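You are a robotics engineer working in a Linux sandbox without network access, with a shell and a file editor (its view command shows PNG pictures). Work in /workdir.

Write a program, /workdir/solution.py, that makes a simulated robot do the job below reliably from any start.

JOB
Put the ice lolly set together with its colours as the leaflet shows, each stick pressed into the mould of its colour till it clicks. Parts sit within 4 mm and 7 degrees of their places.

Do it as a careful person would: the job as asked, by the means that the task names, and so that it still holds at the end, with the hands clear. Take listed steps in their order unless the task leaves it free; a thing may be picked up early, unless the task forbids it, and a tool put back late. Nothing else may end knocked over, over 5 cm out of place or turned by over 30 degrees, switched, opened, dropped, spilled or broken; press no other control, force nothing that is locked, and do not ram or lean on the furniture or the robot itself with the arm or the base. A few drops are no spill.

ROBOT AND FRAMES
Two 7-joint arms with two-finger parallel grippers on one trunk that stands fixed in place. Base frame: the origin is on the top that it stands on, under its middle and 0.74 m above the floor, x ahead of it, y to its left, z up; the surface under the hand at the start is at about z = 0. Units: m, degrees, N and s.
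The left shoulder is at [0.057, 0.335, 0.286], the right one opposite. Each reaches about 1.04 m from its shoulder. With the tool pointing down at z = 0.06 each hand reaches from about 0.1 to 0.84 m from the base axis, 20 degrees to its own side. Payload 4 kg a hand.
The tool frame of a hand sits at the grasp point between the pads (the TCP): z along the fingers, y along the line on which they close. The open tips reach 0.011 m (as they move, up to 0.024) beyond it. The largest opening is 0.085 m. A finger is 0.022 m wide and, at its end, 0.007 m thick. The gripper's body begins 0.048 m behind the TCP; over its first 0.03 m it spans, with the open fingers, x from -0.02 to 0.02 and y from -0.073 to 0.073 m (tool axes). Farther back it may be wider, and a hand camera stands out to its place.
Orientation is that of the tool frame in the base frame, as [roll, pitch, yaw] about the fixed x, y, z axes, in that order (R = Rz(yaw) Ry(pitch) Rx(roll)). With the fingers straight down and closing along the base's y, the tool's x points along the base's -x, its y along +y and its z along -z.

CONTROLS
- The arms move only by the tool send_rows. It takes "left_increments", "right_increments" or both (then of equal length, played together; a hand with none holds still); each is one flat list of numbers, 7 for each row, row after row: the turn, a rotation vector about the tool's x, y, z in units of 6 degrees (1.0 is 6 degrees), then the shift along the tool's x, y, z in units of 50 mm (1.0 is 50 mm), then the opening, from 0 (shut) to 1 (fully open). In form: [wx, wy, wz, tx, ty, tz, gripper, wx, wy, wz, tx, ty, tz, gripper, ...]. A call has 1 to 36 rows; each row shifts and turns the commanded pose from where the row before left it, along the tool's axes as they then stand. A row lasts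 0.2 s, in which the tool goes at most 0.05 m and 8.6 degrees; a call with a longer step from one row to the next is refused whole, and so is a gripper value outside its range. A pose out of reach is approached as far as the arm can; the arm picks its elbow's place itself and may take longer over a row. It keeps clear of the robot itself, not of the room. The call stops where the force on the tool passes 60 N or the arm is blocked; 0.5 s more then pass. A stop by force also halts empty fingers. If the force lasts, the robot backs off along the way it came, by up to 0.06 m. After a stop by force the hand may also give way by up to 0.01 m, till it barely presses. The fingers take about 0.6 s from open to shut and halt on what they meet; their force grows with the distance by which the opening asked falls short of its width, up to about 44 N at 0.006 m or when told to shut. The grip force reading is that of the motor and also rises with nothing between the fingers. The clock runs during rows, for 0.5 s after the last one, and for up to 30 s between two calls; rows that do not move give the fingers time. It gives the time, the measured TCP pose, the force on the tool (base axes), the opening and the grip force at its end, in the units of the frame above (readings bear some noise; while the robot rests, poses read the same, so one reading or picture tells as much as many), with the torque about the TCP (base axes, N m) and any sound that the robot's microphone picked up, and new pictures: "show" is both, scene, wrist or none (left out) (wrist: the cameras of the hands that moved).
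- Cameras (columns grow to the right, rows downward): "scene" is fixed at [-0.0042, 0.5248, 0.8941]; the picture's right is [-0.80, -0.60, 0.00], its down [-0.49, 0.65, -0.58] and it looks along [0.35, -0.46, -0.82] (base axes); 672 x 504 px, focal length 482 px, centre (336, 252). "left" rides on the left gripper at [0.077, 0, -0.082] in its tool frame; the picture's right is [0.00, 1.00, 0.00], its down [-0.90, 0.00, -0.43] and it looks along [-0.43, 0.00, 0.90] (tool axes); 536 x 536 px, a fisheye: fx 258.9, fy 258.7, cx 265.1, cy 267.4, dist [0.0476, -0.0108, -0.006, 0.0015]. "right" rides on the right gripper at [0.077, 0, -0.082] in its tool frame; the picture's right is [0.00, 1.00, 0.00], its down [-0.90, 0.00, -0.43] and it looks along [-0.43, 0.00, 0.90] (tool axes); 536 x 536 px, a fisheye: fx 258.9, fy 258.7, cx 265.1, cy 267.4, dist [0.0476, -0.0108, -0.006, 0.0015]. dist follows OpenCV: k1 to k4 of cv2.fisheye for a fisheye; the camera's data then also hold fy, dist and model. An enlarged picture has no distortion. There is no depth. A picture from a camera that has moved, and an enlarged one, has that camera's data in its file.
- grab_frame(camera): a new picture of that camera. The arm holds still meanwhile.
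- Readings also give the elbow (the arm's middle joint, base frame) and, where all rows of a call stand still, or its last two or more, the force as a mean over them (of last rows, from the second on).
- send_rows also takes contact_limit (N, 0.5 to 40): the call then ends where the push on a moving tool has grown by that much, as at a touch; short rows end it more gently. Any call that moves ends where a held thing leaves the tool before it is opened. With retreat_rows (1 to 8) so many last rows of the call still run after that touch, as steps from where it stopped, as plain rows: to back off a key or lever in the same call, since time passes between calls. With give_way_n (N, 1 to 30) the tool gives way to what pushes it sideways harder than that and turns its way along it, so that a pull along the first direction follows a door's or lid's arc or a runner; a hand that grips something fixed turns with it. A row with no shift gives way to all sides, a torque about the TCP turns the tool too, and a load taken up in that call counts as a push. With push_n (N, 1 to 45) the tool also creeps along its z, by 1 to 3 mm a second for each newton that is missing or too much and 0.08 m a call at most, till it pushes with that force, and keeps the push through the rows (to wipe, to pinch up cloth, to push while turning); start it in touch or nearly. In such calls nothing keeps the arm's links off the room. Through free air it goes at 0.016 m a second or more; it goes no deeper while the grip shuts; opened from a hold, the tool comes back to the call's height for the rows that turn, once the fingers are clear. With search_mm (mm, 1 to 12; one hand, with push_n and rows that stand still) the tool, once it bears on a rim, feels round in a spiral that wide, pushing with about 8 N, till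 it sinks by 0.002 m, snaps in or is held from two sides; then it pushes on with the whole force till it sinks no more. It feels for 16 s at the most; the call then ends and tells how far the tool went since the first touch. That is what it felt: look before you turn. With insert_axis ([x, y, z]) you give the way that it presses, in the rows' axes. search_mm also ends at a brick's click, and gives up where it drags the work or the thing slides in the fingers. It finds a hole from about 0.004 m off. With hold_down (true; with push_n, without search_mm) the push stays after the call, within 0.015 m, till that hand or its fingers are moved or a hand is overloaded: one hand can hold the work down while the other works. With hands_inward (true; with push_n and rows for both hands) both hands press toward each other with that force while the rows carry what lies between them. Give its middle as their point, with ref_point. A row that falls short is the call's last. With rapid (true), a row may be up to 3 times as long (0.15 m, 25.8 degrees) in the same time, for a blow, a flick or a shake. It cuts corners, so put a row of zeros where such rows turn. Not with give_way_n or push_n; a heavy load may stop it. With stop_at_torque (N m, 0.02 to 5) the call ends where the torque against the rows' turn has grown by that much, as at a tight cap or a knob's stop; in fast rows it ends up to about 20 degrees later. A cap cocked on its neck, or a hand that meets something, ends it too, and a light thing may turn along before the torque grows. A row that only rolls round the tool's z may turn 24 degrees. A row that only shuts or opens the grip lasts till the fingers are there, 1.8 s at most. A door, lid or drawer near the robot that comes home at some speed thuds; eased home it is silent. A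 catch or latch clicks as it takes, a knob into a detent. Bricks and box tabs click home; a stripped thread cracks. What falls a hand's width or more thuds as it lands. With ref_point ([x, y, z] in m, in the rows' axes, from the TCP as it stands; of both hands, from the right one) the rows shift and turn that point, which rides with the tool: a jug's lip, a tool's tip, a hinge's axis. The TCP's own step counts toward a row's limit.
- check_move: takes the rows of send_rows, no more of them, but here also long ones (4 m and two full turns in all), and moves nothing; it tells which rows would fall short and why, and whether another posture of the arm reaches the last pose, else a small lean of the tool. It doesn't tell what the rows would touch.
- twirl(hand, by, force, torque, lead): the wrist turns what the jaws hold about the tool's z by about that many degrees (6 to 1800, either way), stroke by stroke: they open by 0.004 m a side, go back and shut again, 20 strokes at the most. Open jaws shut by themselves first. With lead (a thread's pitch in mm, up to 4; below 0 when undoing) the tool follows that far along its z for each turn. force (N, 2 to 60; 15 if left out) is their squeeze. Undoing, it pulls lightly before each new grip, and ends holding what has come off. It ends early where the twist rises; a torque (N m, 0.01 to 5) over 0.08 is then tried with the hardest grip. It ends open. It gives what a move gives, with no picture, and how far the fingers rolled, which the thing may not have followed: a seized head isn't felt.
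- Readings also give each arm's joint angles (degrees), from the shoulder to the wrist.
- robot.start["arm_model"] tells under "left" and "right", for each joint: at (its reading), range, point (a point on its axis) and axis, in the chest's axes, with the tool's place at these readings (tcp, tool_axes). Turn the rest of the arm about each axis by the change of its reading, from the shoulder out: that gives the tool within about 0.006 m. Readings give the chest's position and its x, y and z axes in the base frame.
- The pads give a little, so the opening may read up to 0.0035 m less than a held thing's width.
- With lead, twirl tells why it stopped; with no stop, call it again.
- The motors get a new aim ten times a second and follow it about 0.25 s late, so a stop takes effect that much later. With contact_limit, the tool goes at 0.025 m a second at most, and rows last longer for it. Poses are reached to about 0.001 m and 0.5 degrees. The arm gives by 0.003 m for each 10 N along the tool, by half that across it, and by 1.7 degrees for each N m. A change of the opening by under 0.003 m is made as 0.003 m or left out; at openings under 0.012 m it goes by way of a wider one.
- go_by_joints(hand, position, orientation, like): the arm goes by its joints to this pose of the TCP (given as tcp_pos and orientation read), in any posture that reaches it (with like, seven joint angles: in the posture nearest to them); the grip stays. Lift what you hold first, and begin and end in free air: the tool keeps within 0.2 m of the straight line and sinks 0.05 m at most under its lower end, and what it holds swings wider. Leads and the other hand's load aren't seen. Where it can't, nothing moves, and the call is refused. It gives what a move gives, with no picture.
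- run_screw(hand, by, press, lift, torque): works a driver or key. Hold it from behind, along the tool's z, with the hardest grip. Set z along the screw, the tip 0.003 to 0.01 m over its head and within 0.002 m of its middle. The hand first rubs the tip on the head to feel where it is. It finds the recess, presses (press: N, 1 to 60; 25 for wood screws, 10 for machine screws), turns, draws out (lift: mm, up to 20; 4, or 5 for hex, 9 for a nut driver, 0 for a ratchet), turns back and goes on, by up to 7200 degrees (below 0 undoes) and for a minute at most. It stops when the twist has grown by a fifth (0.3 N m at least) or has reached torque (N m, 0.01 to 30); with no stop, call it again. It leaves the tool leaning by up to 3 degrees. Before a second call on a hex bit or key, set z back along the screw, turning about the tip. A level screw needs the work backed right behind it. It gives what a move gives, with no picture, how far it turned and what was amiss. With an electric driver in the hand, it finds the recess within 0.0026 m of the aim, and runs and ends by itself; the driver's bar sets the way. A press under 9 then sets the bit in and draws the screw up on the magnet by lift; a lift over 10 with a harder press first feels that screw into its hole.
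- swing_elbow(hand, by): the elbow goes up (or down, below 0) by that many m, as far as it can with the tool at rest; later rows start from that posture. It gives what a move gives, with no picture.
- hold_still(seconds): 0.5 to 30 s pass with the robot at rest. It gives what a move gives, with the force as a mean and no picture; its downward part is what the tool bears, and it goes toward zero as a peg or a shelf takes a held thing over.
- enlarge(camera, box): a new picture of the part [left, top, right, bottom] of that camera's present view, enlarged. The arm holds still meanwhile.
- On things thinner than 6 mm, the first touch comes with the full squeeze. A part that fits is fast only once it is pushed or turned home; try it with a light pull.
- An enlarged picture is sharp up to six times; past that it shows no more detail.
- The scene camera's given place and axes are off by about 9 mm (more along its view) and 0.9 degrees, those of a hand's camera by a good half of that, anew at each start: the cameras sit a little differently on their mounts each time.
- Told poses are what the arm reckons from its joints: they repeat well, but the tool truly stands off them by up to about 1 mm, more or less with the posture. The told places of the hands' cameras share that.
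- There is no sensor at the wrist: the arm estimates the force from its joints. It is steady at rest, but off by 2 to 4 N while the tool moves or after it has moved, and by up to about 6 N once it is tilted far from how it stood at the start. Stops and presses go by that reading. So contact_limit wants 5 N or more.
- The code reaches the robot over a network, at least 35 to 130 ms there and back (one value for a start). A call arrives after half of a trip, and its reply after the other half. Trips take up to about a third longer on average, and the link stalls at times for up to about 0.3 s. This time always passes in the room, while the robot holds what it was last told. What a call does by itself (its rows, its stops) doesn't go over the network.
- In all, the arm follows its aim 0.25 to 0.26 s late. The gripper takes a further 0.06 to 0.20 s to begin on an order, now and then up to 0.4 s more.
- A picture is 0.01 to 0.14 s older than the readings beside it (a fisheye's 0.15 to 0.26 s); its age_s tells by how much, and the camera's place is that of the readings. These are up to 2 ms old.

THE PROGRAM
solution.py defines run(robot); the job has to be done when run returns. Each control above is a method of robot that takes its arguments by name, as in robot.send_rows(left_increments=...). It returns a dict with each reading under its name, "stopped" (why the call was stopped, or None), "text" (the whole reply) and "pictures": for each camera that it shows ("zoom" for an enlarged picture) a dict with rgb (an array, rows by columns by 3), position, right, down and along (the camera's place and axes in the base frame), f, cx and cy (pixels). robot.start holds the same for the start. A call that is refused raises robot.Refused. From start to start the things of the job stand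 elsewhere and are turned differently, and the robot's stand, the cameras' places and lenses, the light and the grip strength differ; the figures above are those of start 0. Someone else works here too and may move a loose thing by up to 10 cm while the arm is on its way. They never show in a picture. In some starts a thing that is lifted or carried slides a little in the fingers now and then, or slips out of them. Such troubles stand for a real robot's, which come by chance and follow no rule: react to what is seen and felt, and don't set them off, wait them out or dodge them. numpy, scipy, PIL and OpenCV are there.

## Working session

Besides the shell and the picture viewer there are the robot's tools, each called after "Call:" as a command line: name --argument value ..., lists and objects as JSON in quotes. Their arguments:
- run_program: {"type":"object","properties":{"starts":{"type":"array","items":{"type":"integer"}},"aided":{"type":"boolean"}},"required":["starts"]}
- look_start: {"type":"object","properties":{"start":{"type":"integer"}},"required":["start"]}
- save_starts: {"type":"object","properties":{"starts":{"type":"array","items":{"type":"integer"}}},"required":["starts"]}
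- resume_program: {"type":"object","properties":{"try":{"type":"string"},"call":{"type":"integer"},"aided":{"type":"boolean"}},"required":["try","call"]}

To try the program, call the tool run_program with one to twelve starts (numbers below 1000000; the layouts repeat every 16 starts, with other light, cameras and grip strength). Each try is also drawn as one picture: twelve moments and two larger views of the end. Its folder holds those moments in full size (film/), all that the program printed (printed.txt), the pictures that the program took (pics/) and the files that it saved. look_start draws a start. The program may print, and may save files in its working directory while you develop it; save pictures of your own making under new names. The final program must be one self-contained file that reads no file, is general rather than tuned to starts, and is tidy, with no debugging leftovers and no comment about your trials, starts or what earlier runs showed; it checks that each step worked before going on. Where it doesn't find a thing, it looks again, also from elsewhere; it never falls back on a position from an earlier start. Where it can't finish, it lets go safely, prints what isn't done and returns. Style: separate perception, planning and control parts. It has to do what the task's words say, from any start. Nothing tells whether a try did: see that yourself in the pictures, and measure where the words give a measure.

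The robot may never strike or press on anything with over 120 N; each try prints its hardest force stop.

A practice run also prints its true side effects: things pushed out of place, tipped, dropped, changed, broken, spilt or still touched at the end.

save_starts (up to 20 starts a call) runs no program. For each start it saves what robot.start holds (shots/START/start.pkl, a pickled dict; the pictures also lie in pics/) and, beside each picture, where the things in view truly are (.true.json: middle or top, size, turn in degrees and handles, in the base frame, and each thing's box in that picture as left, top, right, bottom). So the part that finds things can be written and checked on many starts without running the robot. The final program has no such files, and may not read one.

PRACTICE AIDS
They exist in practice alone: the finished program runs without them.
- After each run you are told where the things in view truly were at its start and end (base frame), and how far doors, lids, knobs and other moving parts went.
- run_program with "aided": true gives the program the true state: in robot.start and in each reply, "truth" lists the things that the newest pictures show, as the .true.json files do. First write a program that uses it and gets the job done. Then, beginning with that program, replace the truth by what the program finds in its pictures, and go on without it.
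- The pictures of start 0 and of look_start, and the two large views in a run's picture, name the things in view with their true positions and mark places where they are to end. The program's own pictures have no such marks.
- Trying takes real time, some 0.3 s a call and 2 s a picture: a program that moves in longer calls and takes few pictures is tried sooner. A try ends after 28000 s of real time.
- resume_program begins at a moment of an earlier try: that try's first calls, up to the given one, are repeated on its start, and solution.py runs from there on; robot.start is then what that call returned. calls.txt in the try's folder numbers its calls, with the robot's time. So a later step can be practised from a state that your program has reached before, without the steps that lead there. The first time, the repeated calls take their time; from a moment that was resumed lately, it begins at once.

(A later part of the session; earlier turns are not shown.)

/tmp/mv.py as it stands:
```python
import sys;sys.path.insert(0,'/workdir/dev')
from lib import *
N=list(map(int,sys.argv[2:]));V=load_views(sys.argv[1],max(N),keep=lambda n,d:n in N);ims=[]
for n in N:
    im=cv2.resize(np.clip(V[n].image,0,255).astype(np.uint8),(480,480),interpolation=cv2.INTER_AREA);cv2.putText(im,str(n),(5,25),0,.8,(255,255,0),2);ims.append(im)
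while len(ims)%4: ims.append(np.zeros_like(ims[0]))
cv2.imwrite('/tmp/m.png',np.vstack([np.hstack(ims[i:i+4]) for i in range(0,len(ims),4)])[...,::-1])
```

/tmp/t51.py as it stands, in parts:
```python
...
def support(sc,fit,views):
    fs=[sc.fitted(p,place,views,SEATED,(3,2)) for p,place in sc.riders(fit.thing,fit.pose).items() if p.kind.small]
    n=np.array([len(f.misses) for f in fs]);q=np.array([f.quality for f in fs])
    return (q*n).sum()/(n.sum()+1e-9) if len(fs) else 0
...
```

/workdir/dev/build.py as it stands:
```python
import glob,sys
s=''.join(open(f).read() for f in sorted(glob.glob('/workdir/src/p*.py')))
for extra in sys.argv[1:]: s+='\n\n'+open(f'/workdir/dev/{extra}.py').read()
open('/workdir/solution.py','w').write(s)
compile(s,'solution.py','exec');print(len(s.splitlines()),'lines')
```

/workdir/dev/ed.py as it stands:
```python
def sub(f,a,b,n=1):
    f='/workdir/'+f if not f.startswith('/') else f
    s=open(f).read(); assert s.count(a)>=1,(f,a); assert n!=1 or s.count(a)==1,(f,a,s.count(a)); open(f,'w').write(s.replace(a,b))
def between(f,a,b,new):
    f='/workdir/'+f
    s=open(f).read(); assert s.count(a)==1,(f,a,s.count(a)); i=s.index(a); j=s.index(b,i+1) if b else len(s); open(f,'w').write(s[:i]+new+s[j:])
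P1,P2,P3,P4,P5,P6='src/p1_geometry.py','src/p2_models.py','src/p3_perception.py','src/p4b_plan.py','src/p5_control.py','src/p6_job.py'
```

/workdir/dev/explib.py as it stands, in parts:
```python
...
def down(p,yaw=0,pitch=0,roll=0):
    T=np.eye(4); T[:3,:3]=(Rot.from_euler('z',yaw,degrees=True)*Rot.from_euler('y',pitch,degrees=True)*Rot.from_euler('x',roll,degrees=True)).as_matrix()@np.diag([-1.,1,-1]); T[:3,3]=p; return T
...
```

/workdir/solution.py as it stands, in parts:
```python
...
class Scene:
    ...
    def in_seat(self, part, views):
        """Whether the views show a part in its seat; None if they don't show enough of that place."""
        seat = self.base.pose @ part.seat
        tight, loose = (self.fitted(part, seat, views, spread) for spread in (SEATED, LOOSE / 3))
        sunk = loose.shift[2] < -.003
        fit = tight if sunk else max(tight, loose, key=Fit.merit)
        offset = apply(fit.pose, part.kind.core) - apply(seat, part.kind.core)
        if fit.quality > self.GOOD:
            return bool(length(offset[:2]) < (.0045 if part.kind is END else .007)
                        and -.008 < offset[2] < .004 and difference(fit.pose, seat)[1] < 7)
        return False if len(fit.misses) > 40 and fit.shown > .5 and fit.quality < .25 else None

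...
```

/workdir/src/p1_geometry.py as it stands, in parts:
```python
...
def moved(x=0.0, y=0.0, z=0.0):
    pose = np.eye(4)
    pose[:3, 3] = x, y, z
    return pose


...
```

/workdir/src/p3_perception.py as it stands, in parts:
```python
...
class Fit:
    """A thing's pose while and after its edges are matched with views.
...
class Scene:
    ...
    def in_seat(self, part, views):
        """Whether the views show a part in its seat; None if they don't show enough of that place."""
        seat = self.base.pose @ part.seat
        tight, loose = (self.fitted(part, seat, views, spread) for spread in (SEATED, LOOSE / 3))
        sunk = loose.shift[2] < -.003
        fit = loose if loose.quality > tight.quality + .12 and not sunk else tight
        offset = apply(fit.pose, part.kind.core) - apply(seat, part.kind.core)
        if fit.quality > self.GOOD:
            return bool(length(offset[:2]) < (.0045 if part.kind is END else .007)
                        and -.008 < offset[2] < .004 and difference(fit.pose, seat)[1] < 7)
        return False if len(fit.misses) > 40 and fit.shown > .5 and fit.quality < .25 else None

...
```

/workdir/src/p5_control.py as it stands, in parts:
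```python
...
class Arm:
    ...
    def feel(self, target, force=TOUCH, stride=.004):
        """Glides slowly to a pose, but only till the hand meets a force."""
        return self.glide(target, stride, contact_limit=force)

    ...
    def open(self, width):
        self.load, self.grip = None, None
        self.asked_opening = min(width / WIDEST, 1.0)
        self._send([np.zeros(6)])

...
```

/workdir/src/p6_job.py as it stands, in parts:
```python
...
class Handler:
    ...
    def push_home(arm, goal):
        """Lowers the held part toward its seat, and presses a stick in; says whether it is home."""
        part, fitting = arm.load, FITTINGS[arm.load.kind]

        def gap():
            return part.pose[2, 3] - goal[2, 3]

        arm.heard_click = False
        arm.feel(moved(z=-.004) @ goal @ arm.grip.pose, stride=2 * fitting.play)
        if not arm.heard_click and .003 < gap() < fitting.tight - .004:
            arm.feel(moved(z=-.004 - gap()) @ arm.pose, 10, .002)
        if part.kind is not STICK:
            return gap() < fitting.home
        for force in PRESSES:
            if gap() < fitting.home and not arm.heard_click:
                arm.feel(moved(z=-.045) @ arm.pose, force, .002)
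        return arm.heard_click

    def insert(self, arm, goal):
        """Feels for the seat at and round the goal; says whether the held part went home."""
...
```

```bash
cd /workdir; n=$(grep -n "seated green mould v167 " runs/025_start53/log.txt | head -1 | cut -d: -f1); sed -n "$((n-22)),$((n-7))p;$((n+15)),$((n+45))p" runs/025_start53/log.txt | cut -c1-165; python /tmp/mv.py 025_start53 165 166 167 169
```

```text
 1215    refit rack v160 q0.84 f0.95 n386 (242.6 156.3 50.9|0.0 0.1 -177.8) shift [ 0.8  0.3  0.2 -0.  -0.1 -0.   0.2] 
 1215    seated purple mould v160 q0.80 f0.85 n259 (177.2 187.3 6.3|-0.0 1.2 -177.8) shift [ 0.5  0.6  1.3  0.1 -1.2  0.  -1. ] 
 1215    seated purple mould v160 q0.80 f0.80 n259 (177.7 187.4 6.6|-0.1 1.4 -177.8) shift [ 0.8  0.6  1.6  0.1 -1.4  0.  -1.1] 
 1215 PLAN #778 orange stick ('3.9', 'left p2 lean1 pen0', 'right p0 lean52 pen0', 'right p0 lean0 pen0') 0.8s
 1230    refit orange stick v162 q0.75 f0.64 n201 (521.6 60.8 14.9|106.1 -0.0 -73.8) shift [-0.5 -0.7 -0.6  0.  -0.1 -0.1 -0.4] 
 1233    refit orange stick v164 q0.79 f0.61 n370 (521.4 60.8 15.0|106.0 -0.0 -73.8) shift [-0.2 -0.  -0.5 -0.  -0.1  0.  -0.4] 
 1237    #791 send l {'contact_limit': 6.0} [555.3  70.1  39.8] F [ 0.7 -1.4 -1.9] w33.1 
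 1240 PLAN #793 orange stick ('3.8', None, 'right p0 lean68 pen0', 'right p0 lean0 pen0') 0.2s
 1245    #795 go_b l {} [500.6 271.3 121.8] F [-0.9  3.  -2.5] w0.0 stopped : the held thing left the tool
 1245 PRINT Looking everything over: the orange stick slipped out of the left hand.
 1245  look_at [242.6 156.3   5. ]
 1260    DOUBT green stick v166 q0.00 f0.25 n48 (402.9 -40.1 57.5|-11.3 -0.2 88.4) shift [ 0.6  2.6  0.   0.  -0.  -1.1  0.1] 
 1260   ABSENT v166 ['green stick']
 1271    DOUBT green stick v167 q0.00 f0.20 n41 (405.5 -46.3 57.5|-11.3 -0.2 90.8) shift [ 3.2 -3.6 -0.  -0.   0.   1.3 -0. ] 
 1271   ABSENT v167 ['green stick']
 1271    refit rack v167 q0.84 f0.93 n665 (241.5 158.2 50.9|-0.0 0.0 -178.1) shift [-1.2  1.9  0.2  0.  -0.  -0.3  0.1] 
 1282 LOCATE orange stick
 1282    best orange stick v169 q0.34 f0.43 n56 (487.7 295.2 42.0|-180.0 -0.0 78.2) shift [ 1.5  6.  -0.   0.   0.   1.6 -0. ] 2.5s
 1282  look_at [487.7 295.2  30. ]
 1293    best orange stick v171 q0.88 f0.94 n253 (503.0 311.4 15.4|106.0 -0.0 -3.8) shift [-0.  -1.3 -0.1 -0.  -0.   1.5 -0.3] 1.5s
 1293 LOCATE green stick
 1293    best green stick v171 q0.78 f0.88 n141 (249.1 -31.2 15.5|106.0 -0.0 81.3) shift [ 0.5  1.8 -0.1  0.  -0.   0.7 -0.2] 3.6s
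 1293 PLAN #818 green mould ('2.1', 'right p0 lean12 pen0', None, 'right p0 lean0 pen0') 0.1s
 1310    refit green mould v173 q0.79 f0.83 n265 (314.5 180.4 9.5|14.0 4.8 -177.0) shift [ 1.  -2.4  0.6 -2.8 -1.5  0.  -1. ] 
 1314    refit green mould v175 q0.80 f0.77 n556 (314.5 180.8 9.4|13.7 4.8 -176.9) shift [-0.   0.1 -0.   0.3  0.   0.1 -1.3] 
 1318    #831 send r {'contact_limit': 6.0} [306.5 200.7  92. ] F [-2.4  1.2  0.1] w47.5 
 1321 PLAN #833 green mould ('0.5', None, None, 'right p0 lean0 pen0') 0.1s
 1323    held green mould v177 q0.60 f0.67 n277 (303.8 193.2 123.5|-0.6 -1.3 -178.4) shift [-0.4  0.7  1.8  0.5 -1.5  0.2 -0.5] 1.0s
 1323    refit rack v177 q0.85 f0.94 n214 (242.9 155.0 50.6|-0.0 0.0 -178.1) shift [ 1.4 -3.2 -0.1  0.  -0.  -0.1 -0. ] 
 1330    held green mould v179 q0.60 f0.70 n278 (308.1 189.7 69.2|0.1 -0.0 -178.3) shift [-0.4 -0.2  0.  -0.   0.1 -0.2 -0.6] 1.1s
 1330    refit rack v179 q0.76 f0.75 n287 (242.4 155.6 50.7|-0.0 0.1 -178.1) shift [-0.5  0.6  0.   0.  -0.1 -0.  -0.2] 
 1334   insert (307.3 191.2 64.4|0.1 -0.0 -178.3) goal (307.3 190.8 5.0|0.0 0.0 -178.1)
 1341    #851 send r {'contact_limit': 6.0} [307.9 191.3  87.3] F [-1.5  0.  -0.2] w25.2 
 1341   inserted True [-0.2 -0.3 -4.7]
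 1343    refit rack v181 q0.76 f0.76 n288 (242.1 156.8 50.3|0.0 0.0 -177.9) shift [-0.3  1.2 -0.4 -0.  -0.   0.3 -0.2] 
 1343    seated green mould v181 q0.77 f0.91 n273 (308.6 189.9 5.6|0.0 1.2 -177.6) shift [ 0.5 -2.4  0.6  0.  -1.2  0.3 -1. ] 
 1343    seated green mould v181 q0.75 f0.88 n273 (310.3 191.4 6.7|-1.0 2.2 -177.5) shift [ 1.2 -2.   1.6  1.1 -2.1  0.4 -1.1] 
 1343 PLAN #855 orange stick ('3.8', 'left p2 lean1 pen0', 'right p0 lean68 pen0', 'right p0 lean0 pen0') 0.8s
 1358    refit orange stick v183 q0.80 f0.74 n198 (503.1 310.8 15.1|106.1 0.0 -4.0) shift [ 0.  -0.5 -0.5  0.1 -0.  -0.1 -0.4] 
 1362    refit orange stick v185 q0.82 f0.69 n367 (503.0 310.7 14.8|106.1 -0.0 -3.9) shift [-0.  -0.1 -0.7  0.1 -0.   0.  -0.5] 
 1368    #870 send l {'contact_limit': 6.0} [505.6 344.4  40.5] F [-0.5 -0.4 -1. ] w33.5 
 1371 PLAN #872 orange stick ('3.8', None, 'right p0 lean67 pen0', 'right p0 lean0 pen0') 0.2s
 1388    held orange stick v187 q0.69 f0.95 n50 (498.5 233.7 125.1|66.9 0.1 -0.5) shift [-0.3 -1.  -0.3  0.4 -0.3  0.6  0. ] 0.6s
 1388    held orange stick v189 q0.87 f1.00 n137 (501.1 234.9 123.2|66.3 -0.3 0.6) shift [ 2.5  1.7  1.1 -1.  -0.6 -0.7  0.2] 0.5s
 1392    held orange stick v191 q0.87 f0.85 n305 (500.9 234.2 123.6|66.3 -0.1 1.1) shift [-0.8 -0.5  5.1 -0.2 -7.  -0.5  0. ] 1.1s
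 1399    #891 send r {'contact_limit': 6.0} [501.3 205.1 136.6] F [-1.2  0.2 -2.2] w33.5 
 1403    held orange stick v193 q0.79 f0.93 n97 (501.1 233.9 122.8|66.5 -0.8 0.1) shift [ 0.4 -0.9  0.1 -0.2 -1.2 -0.3  0.1] 0.6s
```

View /tmp/m.png

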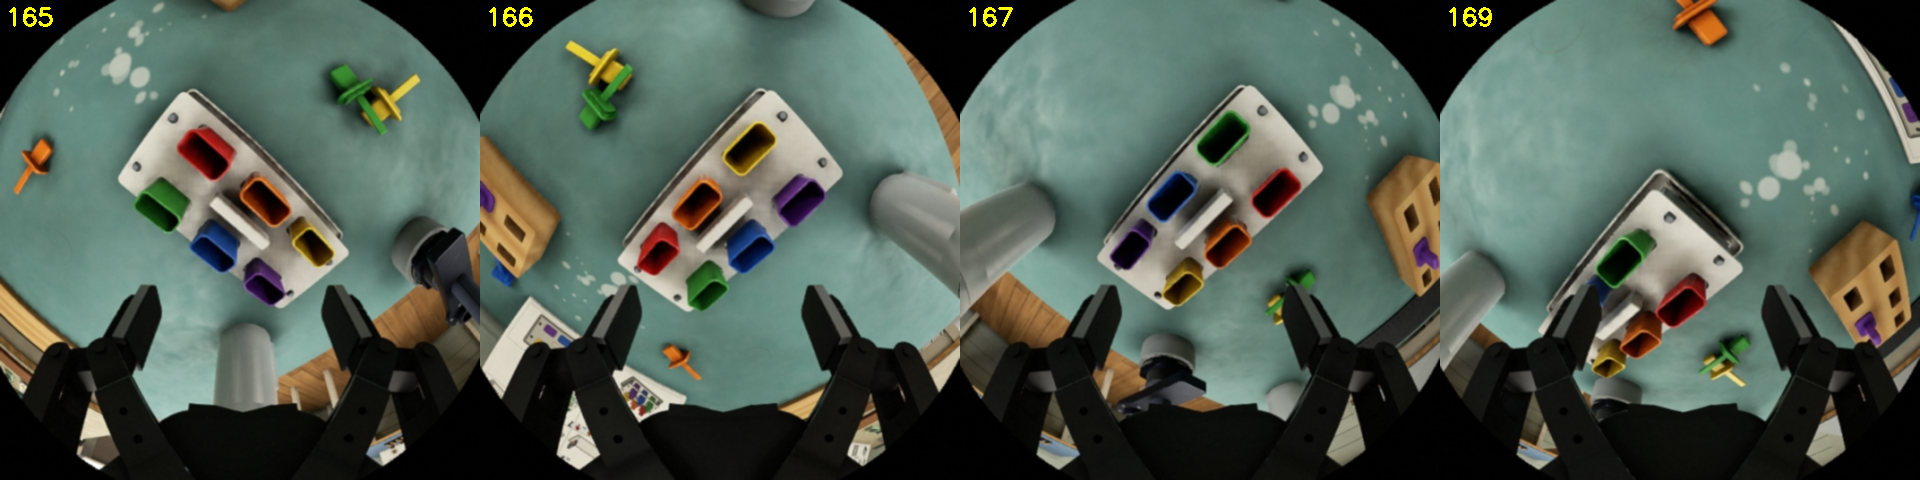

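```bash
cd /workdir; cat > /tmp/e3.py <<'E'
exec(open('/workdir/dev/ed.py').read())
sub(P3,"fit = loose if loose.quality > tight.quality + .12 and not sunk else tight","fit = tight if sunk else max(tight, loose, key=Fit.merit)")
E
python /tmp/e3.py; diff -r bak/ctx11_start src; awk 'length>120{print FILENAME": "FNR}' src/*.py; ls runs/026_start60 | grep -v '^v[0-9]'; ls runs/026_start60/film | head -20
```

```text
diff -r bak/ctx11_start/p3_perception.py src/p3_perception.py
304a305,306
> # How far the stand may have been nudged along and across itself since it was last seen.
> STAND_SHIFTS = [(0, 0), (-.004, 0), (.004, 0), (-.008, 0), (.008, 0), (0, -.003), (0, .003)]
464a467,472
>     def backing(self, fit):
>         """How well the coloured parts match if the stand is where a fit of its anchor has it."""
>         fits = [self.fitted(part, place, fit.views, SEATED, (3, 2))
>                 for part, place in self.riders(fit.thing, fit.pose).items() if part.colour in COLOURS]
>         return sum(other.quality * len(other.misses) for other in fits) / sum((len(other.misses) for other in fits), 1)
> 
467c475,481
<         fit = self.refit(self.anchor, views)
---
>         anchor = self.anchor
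>         fit = self.refit(anchor, views)
>         if fit.quality < .8:
>             # The edges of rack and base run side by side, and a wide search may take one for the other.
>             near = [self.fitted(anchor, anchor.pose @ moved(*offset), views, RESTING, (4, 3, 2, 2))
>                     for offset in STAND_SHIFTS]
>             fit = max([fit, *near], key=lambda fit: fit.quality + self.backing(fit))
470c484
<             self.note(self.anchor, fit.pose)
---
>             self.note(anchor, fit.pose)
491,493c505,509
<         """Whether a fitted thing is over the table, and sunk neither into it nor into anything as large."""
<         kind, poses = fit.thing.kind, fit.pose[None]
<         if self.table and length((self.table.points - apply(fit.pose, kind.core))[:, :2]).min() > .1:
---
>         """Whether a fitted thing is in a seat, or over the table and not sunk into it or anything as large."""
>         kind, poses, core = fit.thing.kind, fit.pose[None], apply(fit.pose, fit.thing.kind.core)
>         if any(length(apply(seat, kind.core) - core) < .003 for seat in self.empty_seats(kind)):
>             return True
>         if self.table and length((self.table.points - core)[:, :2]).min() > .1:
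499c515
<         """The poses in which a part of a kind could have fallen into the rack or its moulds."""
---
>         """The poses in which a part of a kind could have fallen into a place on the stand."""
501c517
<                 if part.kind is kind and self.rack.seated and not part.seated]
---
>                 if part.kind is kind and self.base.seated and not part.seated]
diff -r bak/ctx11_start/p6_job.py src/p6_job.py
100c100,101
<         may_be_home = not thing.seated and (thing.has_been_seated or thing.kind is MOULD and scene.rack.seated)
---
>         falls_home = scene.base.seated and thing.kind is (MOULD if scene.rack.seated else END)
>         may_be_home = not thing.seated and (thing.has_been_seated or falls_home)
172a174
>         part.lost = self.body.arms[OTHER[arm.hand]].load is not part
calls.txt
film
film.png
log.txt
pics
printed.txt
solution.py
views.pkl
00_0s.png
01_47s.png
02_125s.png
03_225s.png
04_314s.png
05_440s.png
06_611s.png
07_884s.png
08_1150s.png
09_1418s.png
10_1655s.png
11_1895s.png
```

```bash
cd /workdir; sed -i 's/def backing(self, fit)/def support(self, fit)/; s/self\.backing(fit)/self.support(fit)/' src/p3_perception.py; grep -n "PRINT\|seated green mould\|seated blue mould\|PLAN\|heard" runs/025_start53/log.txt | awk -F: '$1<420' | tail -62 | cut -c1-160
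```

```text
108:  476 PLAN #283 rack ('1.0', None, None, 'left p0 lean0 pen0') 0.0s
118:  508 PLAN #305 orange mould ('3.1', 'left p1 lean15 pen0', None, 'left p1 lean15 pen0') 0.1s
122:  525 PLAN #318 orange mould ('1.6', None, None, 'left p1 lean15 pen0') 0.1s
133:  548 PLAN #338 red mould ('1.0', 'left p0 lean0 pen0', None, 'left p0 lean0 pen0') 0.1s
137:  566 PLAN #351 red mould ('0.7', None, None, 'left p0 lean0 pen0') 0.1s
148:  588 PLAN #369 yellow mould ('2.3', 'left p0 lean0 pen0', None, 'left p0 lean0 pen0') 0.1s
152:  606 PLAN #385 yellow mould ('1.7', None, None, 'left p0 lean0 pen0') 0.1s
163:  629 PLAN #404 blue mould ('2.6', 'left p1 lean0 pen0', None, 'left p1 lean0 pen0') 0.1s
167:  648 PLAN #420 blue mould ('1.7', None, None, 'left p1 lean0 pen0') 0.1s
176:  673    seated blue mould v96 q0.88 f0.94 n291 (295.8 232.8 5.0|-0.8 0.1 -174.2) shift [ 0.9  0.8  0.   0.8  0.   0.3 -0.9] 
177:  673    seated blue mould v96 q0.88 f0.93 n291 (296.0 233.2 5.2|-1.1 0.2 -174.1) shift [ 0.9  1.   0.2  1.1 -0.1  0.4 -0.9] 
178:  673 PLAN #439 green mould ('1.3', 'left p0 lean0 pen0', None, 'left p0 lean0 pen0') 0.1s
182:  691 PLAN #455 green mould ('1.0', None, None, 'left p0 lean0 pen0') 0.1s
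189:  713 PRINT Looking everything over: the green mould slipped out of the left hand.
209:  738    seated blue mould v107 q0.48 f0.65 n259 (243.9 183.2 5.5|-0.6 -0.5 178.0) shift [ 0.  -0.8  0.5  0.6  0.4 -0.  -0.3] 
210:  738    seated blue mould v107 q0.49 f0.67 n261 (242.3 185.1 5.6|-1.9 -1.8 178.2) shift [-0.3 -0.3  0.6  2.   1.7  0.2 -0.3] 
213:  748    seated green mould v109 q0.50 f0.70 n168 (310.5 179.5 4.7|0.7 1.7 177.7) shift [-1.6 -0.8 -0.4 -0.8 -1.7 -0.3 -0.2] 
214:  748    seated green mould v109 q0.57 f0.86 n166 (312.1 178.8 4.7|1.2 2.9 177.9) shift [-1.2 -0.9 -0.4 -1.3 -2.9 -0.1 -0.3] 
215:  748 PLAN #486 yellow stick ('0.6', 'left p2 lean1 pen0', None, 'left p2 lean1 pen0') 13.5s
219:  796 PLAN #499 yellow stick ('0.2', None, None, 'left p2 lean1 pen0') 11.3s
222:  842 PLAN #508 purple mould ('2.3', 'right p0 lean15 pen0', None, 'right p0 lean15 pen0') 0.1s
227:  867 PRINT Looking everything over: the purple mould slipped out of the right hand.
238:  880    seated green mould v122 q0.50 f0.78 n259 (312.3 176.6 5.3|0.4 1.3 177.6) shift [-0.2 -0.8  0.2 -0.5 -1.3 -0.4 -0.2] 
239:  880    seated green mould v122 q0.53 f0.81 n260 (314.4 175.3 5.5|1.3 3.0 177.9) shift [ 0.2 -1.1  0.4 -1.4 -2.9 -0.1 -0.2] 
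240:  880    seated blue mould v122 q0.69 f0.87 n270 (244.5 179.9 4.9|-0.1 -0.9 178.4) shift [ 0.3 -0.5 -0.1  0.2  0.9  0.3 -0. ] 
241:  880    seated blue mould v122 q0.67 f0.89 n270 (242.3 180.4 5.1|-0.4 -2.5 178.3) shift [-0.2 -0.3  0.1  0.5  2.5  0.3 -0. ] 
247:  890 PLAN #540 purple mould ('4.6', 'left p2 lean3 pen1', 'right p0 lean45 pen0', 'right p0 lean0 pen0') 0.2s
251:  918 PLAN #557 purple mould ('3.7', None, 'right p0 lean45 pen0', 'right p0 lean0 pen0') 0.2s
253:  938 PRINT Trying again: it is unclear how the purple mould sits in the left hand.
254:  938 PLAN #563 purple mould ('3.2', None, 'right p0 lean45 pen0', 'right p0 lean0 pen0') 0.1s
256:  955 PRINT Trying again: it is unclear how the purple mould sits in the left hand.
257:  955 PLAN #570 purple mould ('3.4', None, 'right p0 lean60 pen0', 'right p0 lean0 pen0') 0.1s
261:  979 PRINT Trying again: the right arm does not get where it should.
268: 1000 PLAN #590 purple mould ('6.4', 'left p2 lean30 pen1', 'right p0 lean68 pen0', 'right p0 lean15 pen0') 0.4s
272: 1021 PLAN #607 purple mould ('4.7', None, 'right p0 lean68 pen0', 'right p0 lean15 pen0') 0.2s
278: 1057 PLAN #634 purple mould ('1.6', None, None, 'right p0 lean15 pen0') 0.1s
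310: 1194 PRINT Trying again: the purple mould did not go home.
311: 1194 PLAN #758 purple mould ('1.2', None, None, 'right p0 lean15 pen0') 0.1s
322: 1215 PLAN #778 orange stick ('3.9', 'left p2 lean1 pen0', 'right p0 lean52 pen0', 'right p0 lean0 pen0') 0.8s
326: 1240 PLAN #793 orange stick ('3.8', None, 'right p0 lean68 pen0', 'right p0 lean0 pen0') 0.2s
328: 1245 PRINT Looking everything over: the orange stick slipped out of the left hand.
341: 1271    seated green mould v167 q0.56 f0.65 n278 (306.9 197.1 4.4|2.4 0.2 -177.1) shift [ 0.2  6.2 -0.7 -2.4 -0.3  0.9 -0.2] 
342: 1271    seated green mould v167 q0.67 f0.79 n273 (308.7 185.6 6.9|11.0 1.4 -177.3) shift [  0.4   3.6   0.8 -11.   -1.9   0.6  -0.2] 
343: 1271    seated blue mould v167 q0.62 f0.71 n265 (240.1 193.6 4.1|1.6 -0.1 -178.8) shift [-0.2  4.  -0.9 -1.6  0.1 -0.7 -0.1] 
344: 1271    seated blue mould v167 q0.63 f0.69 n266 (239.0 184.5 5.7|8.2 -1.1 -179.0) shift [-0.3  2.   0.1 -8.3  0.9 -0.9 -0.1] 
353: 1282    seated green mould v169 q0.56 f0.75 n235 (307.3 198.7 6.4|1.5 0.4 -176.6) shift [ 0.5  6.8  1.3 -1.5 -0.4  1.4  0.1] 
354: 1282    seated green mould v169 q0.65 f0.80 n245 (311.1 191.3 7.1|7.0 2.9 -176.8) shift [ 1.4  5.1  1.6 -6.9 -3.2  1.   0.1] 
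362: 1293 PLAN #818 green mould ('2.1', 'right p0 lean12 pen0', None, 'right p0 lean0 pen0') 0.1s
366: 1321 PLAN #833 green mould ('0.5', None, None, 'right p0 lean0 pen0') 0.1s
375: 1343    seated green mould v181 q0.77 f0.91 n273 (308.6 189.9 5.6|0.0 1.2 -177.6) shift [ 0.5 -2.4  0.6  0.  -1.2  0.3 -1. ] 
376: 1343    seated green mould v181 q0.75 f0.88 n273 (310.3 191.4 6.7|-1.0 2.2 -177.5) shift [ 1.2 -2.   1.6  1.1 -2.1  0.4 -1.1] 
377: 1343 PLAN #855 orange stick ('3.8', 'left p2 lean1 pen0', 'right p0 lean68 pen0', 'right p0 lean0 pen0') 0.8s
381: 1371 PLAN #872 orange stick ('3.8', None, 'right p0 lean67 pen0', 'right p0 lean0 pen0') 0.2s
387: 1403 PLAN #896 orange stick ('1.0', None, None, 'right p0 lean2 pen0') 0.1s
395: 1437    #913 send r {'contact_limit': 38} [240.  124.5 115.4] F [-1.7  1.1  2.5] w11.9 row 14 :  heard: snap
400: 1440 PLAN #917 red stick ('8.5', 'right p7 lean15 pen8', 'left p0 lean37 pen0', 'left p0 lean0 pen0') 0.5s
404: 1460 PLAN #933 red stick None 0.2s
405: 1460 PLAN #933 red stick ('1.2', None, None, 'right p7 lean15 pen0') 9.3s
416: 1515    seated green mould v208 q0.68 f0.84 n262 (306.7 190.2 4.6|-0.1 -0.2 -177.9) shift [-1.1 -0.7 -0.5  0.1  0.2  0.2 -0.1] 
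417: 1515    seated green mould v208 q0.70 f0.86 n262 (306.4 190.2 4.5|-0.1 -0.4 -177.8) shift [-1.1 -0.7 -0.5  0.1  0.4  0.2 -0.1] 
418: 1515    seated blue mould v208 q0.75 f0.86 n273 (241.5 188.4 4.9|2.6 0.1 -178.2) shift [-0.8  2.5 -0.2 -2.6 -0.2 -0.1  0. ] 
419: 1515    seated blue mould v208 q0.73 f0.87 n270 (240.9 185.9 5.0|4.5 -0.3 -178.1) shift [-0.9  2.  -0.2 -4.5  0.2 -0.   0. ] 
```

```bash
cd /workdir; cat > /tmp/e4.py <<'E'
exec(open('/workdir/dev/ed.py').read())
sub(P6,'''                arm.feel(moved(z=-.045) @ arm.pose, force, .002)
        return arm.heard_click
''','''                arm.feel(moved(z=-.045) @ arm.pose, force, .002)
        # A stick that has clicked before brings its mould along, and has only to go all the way down.
        return arm.heard_click or part.has_been_seated and gap() < 0
''')
E
python /tmp/e4.py; awk 'length>120{print FILENAME": "FNR}' src/*.py; python dev/build.py dbg
(OMP_NUM_THREADS=1 timeout 570 python dev/fake.py 12 drop=2,9 2>&1 | tail -8)
```

```text
2254 lines
DROP second end (109.0 50.4 45.0|90.0 0.0 5.9)
Looking everything over: the second end slipped out of the left hand.
DROP orange mould (-128.2 200.6 19.0|0.0 87.0 12.1)
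Looking everything over: the orange mould slipped out of the right hand.
The set is put together.
lay 12 sim 827 real 228 off: []
```

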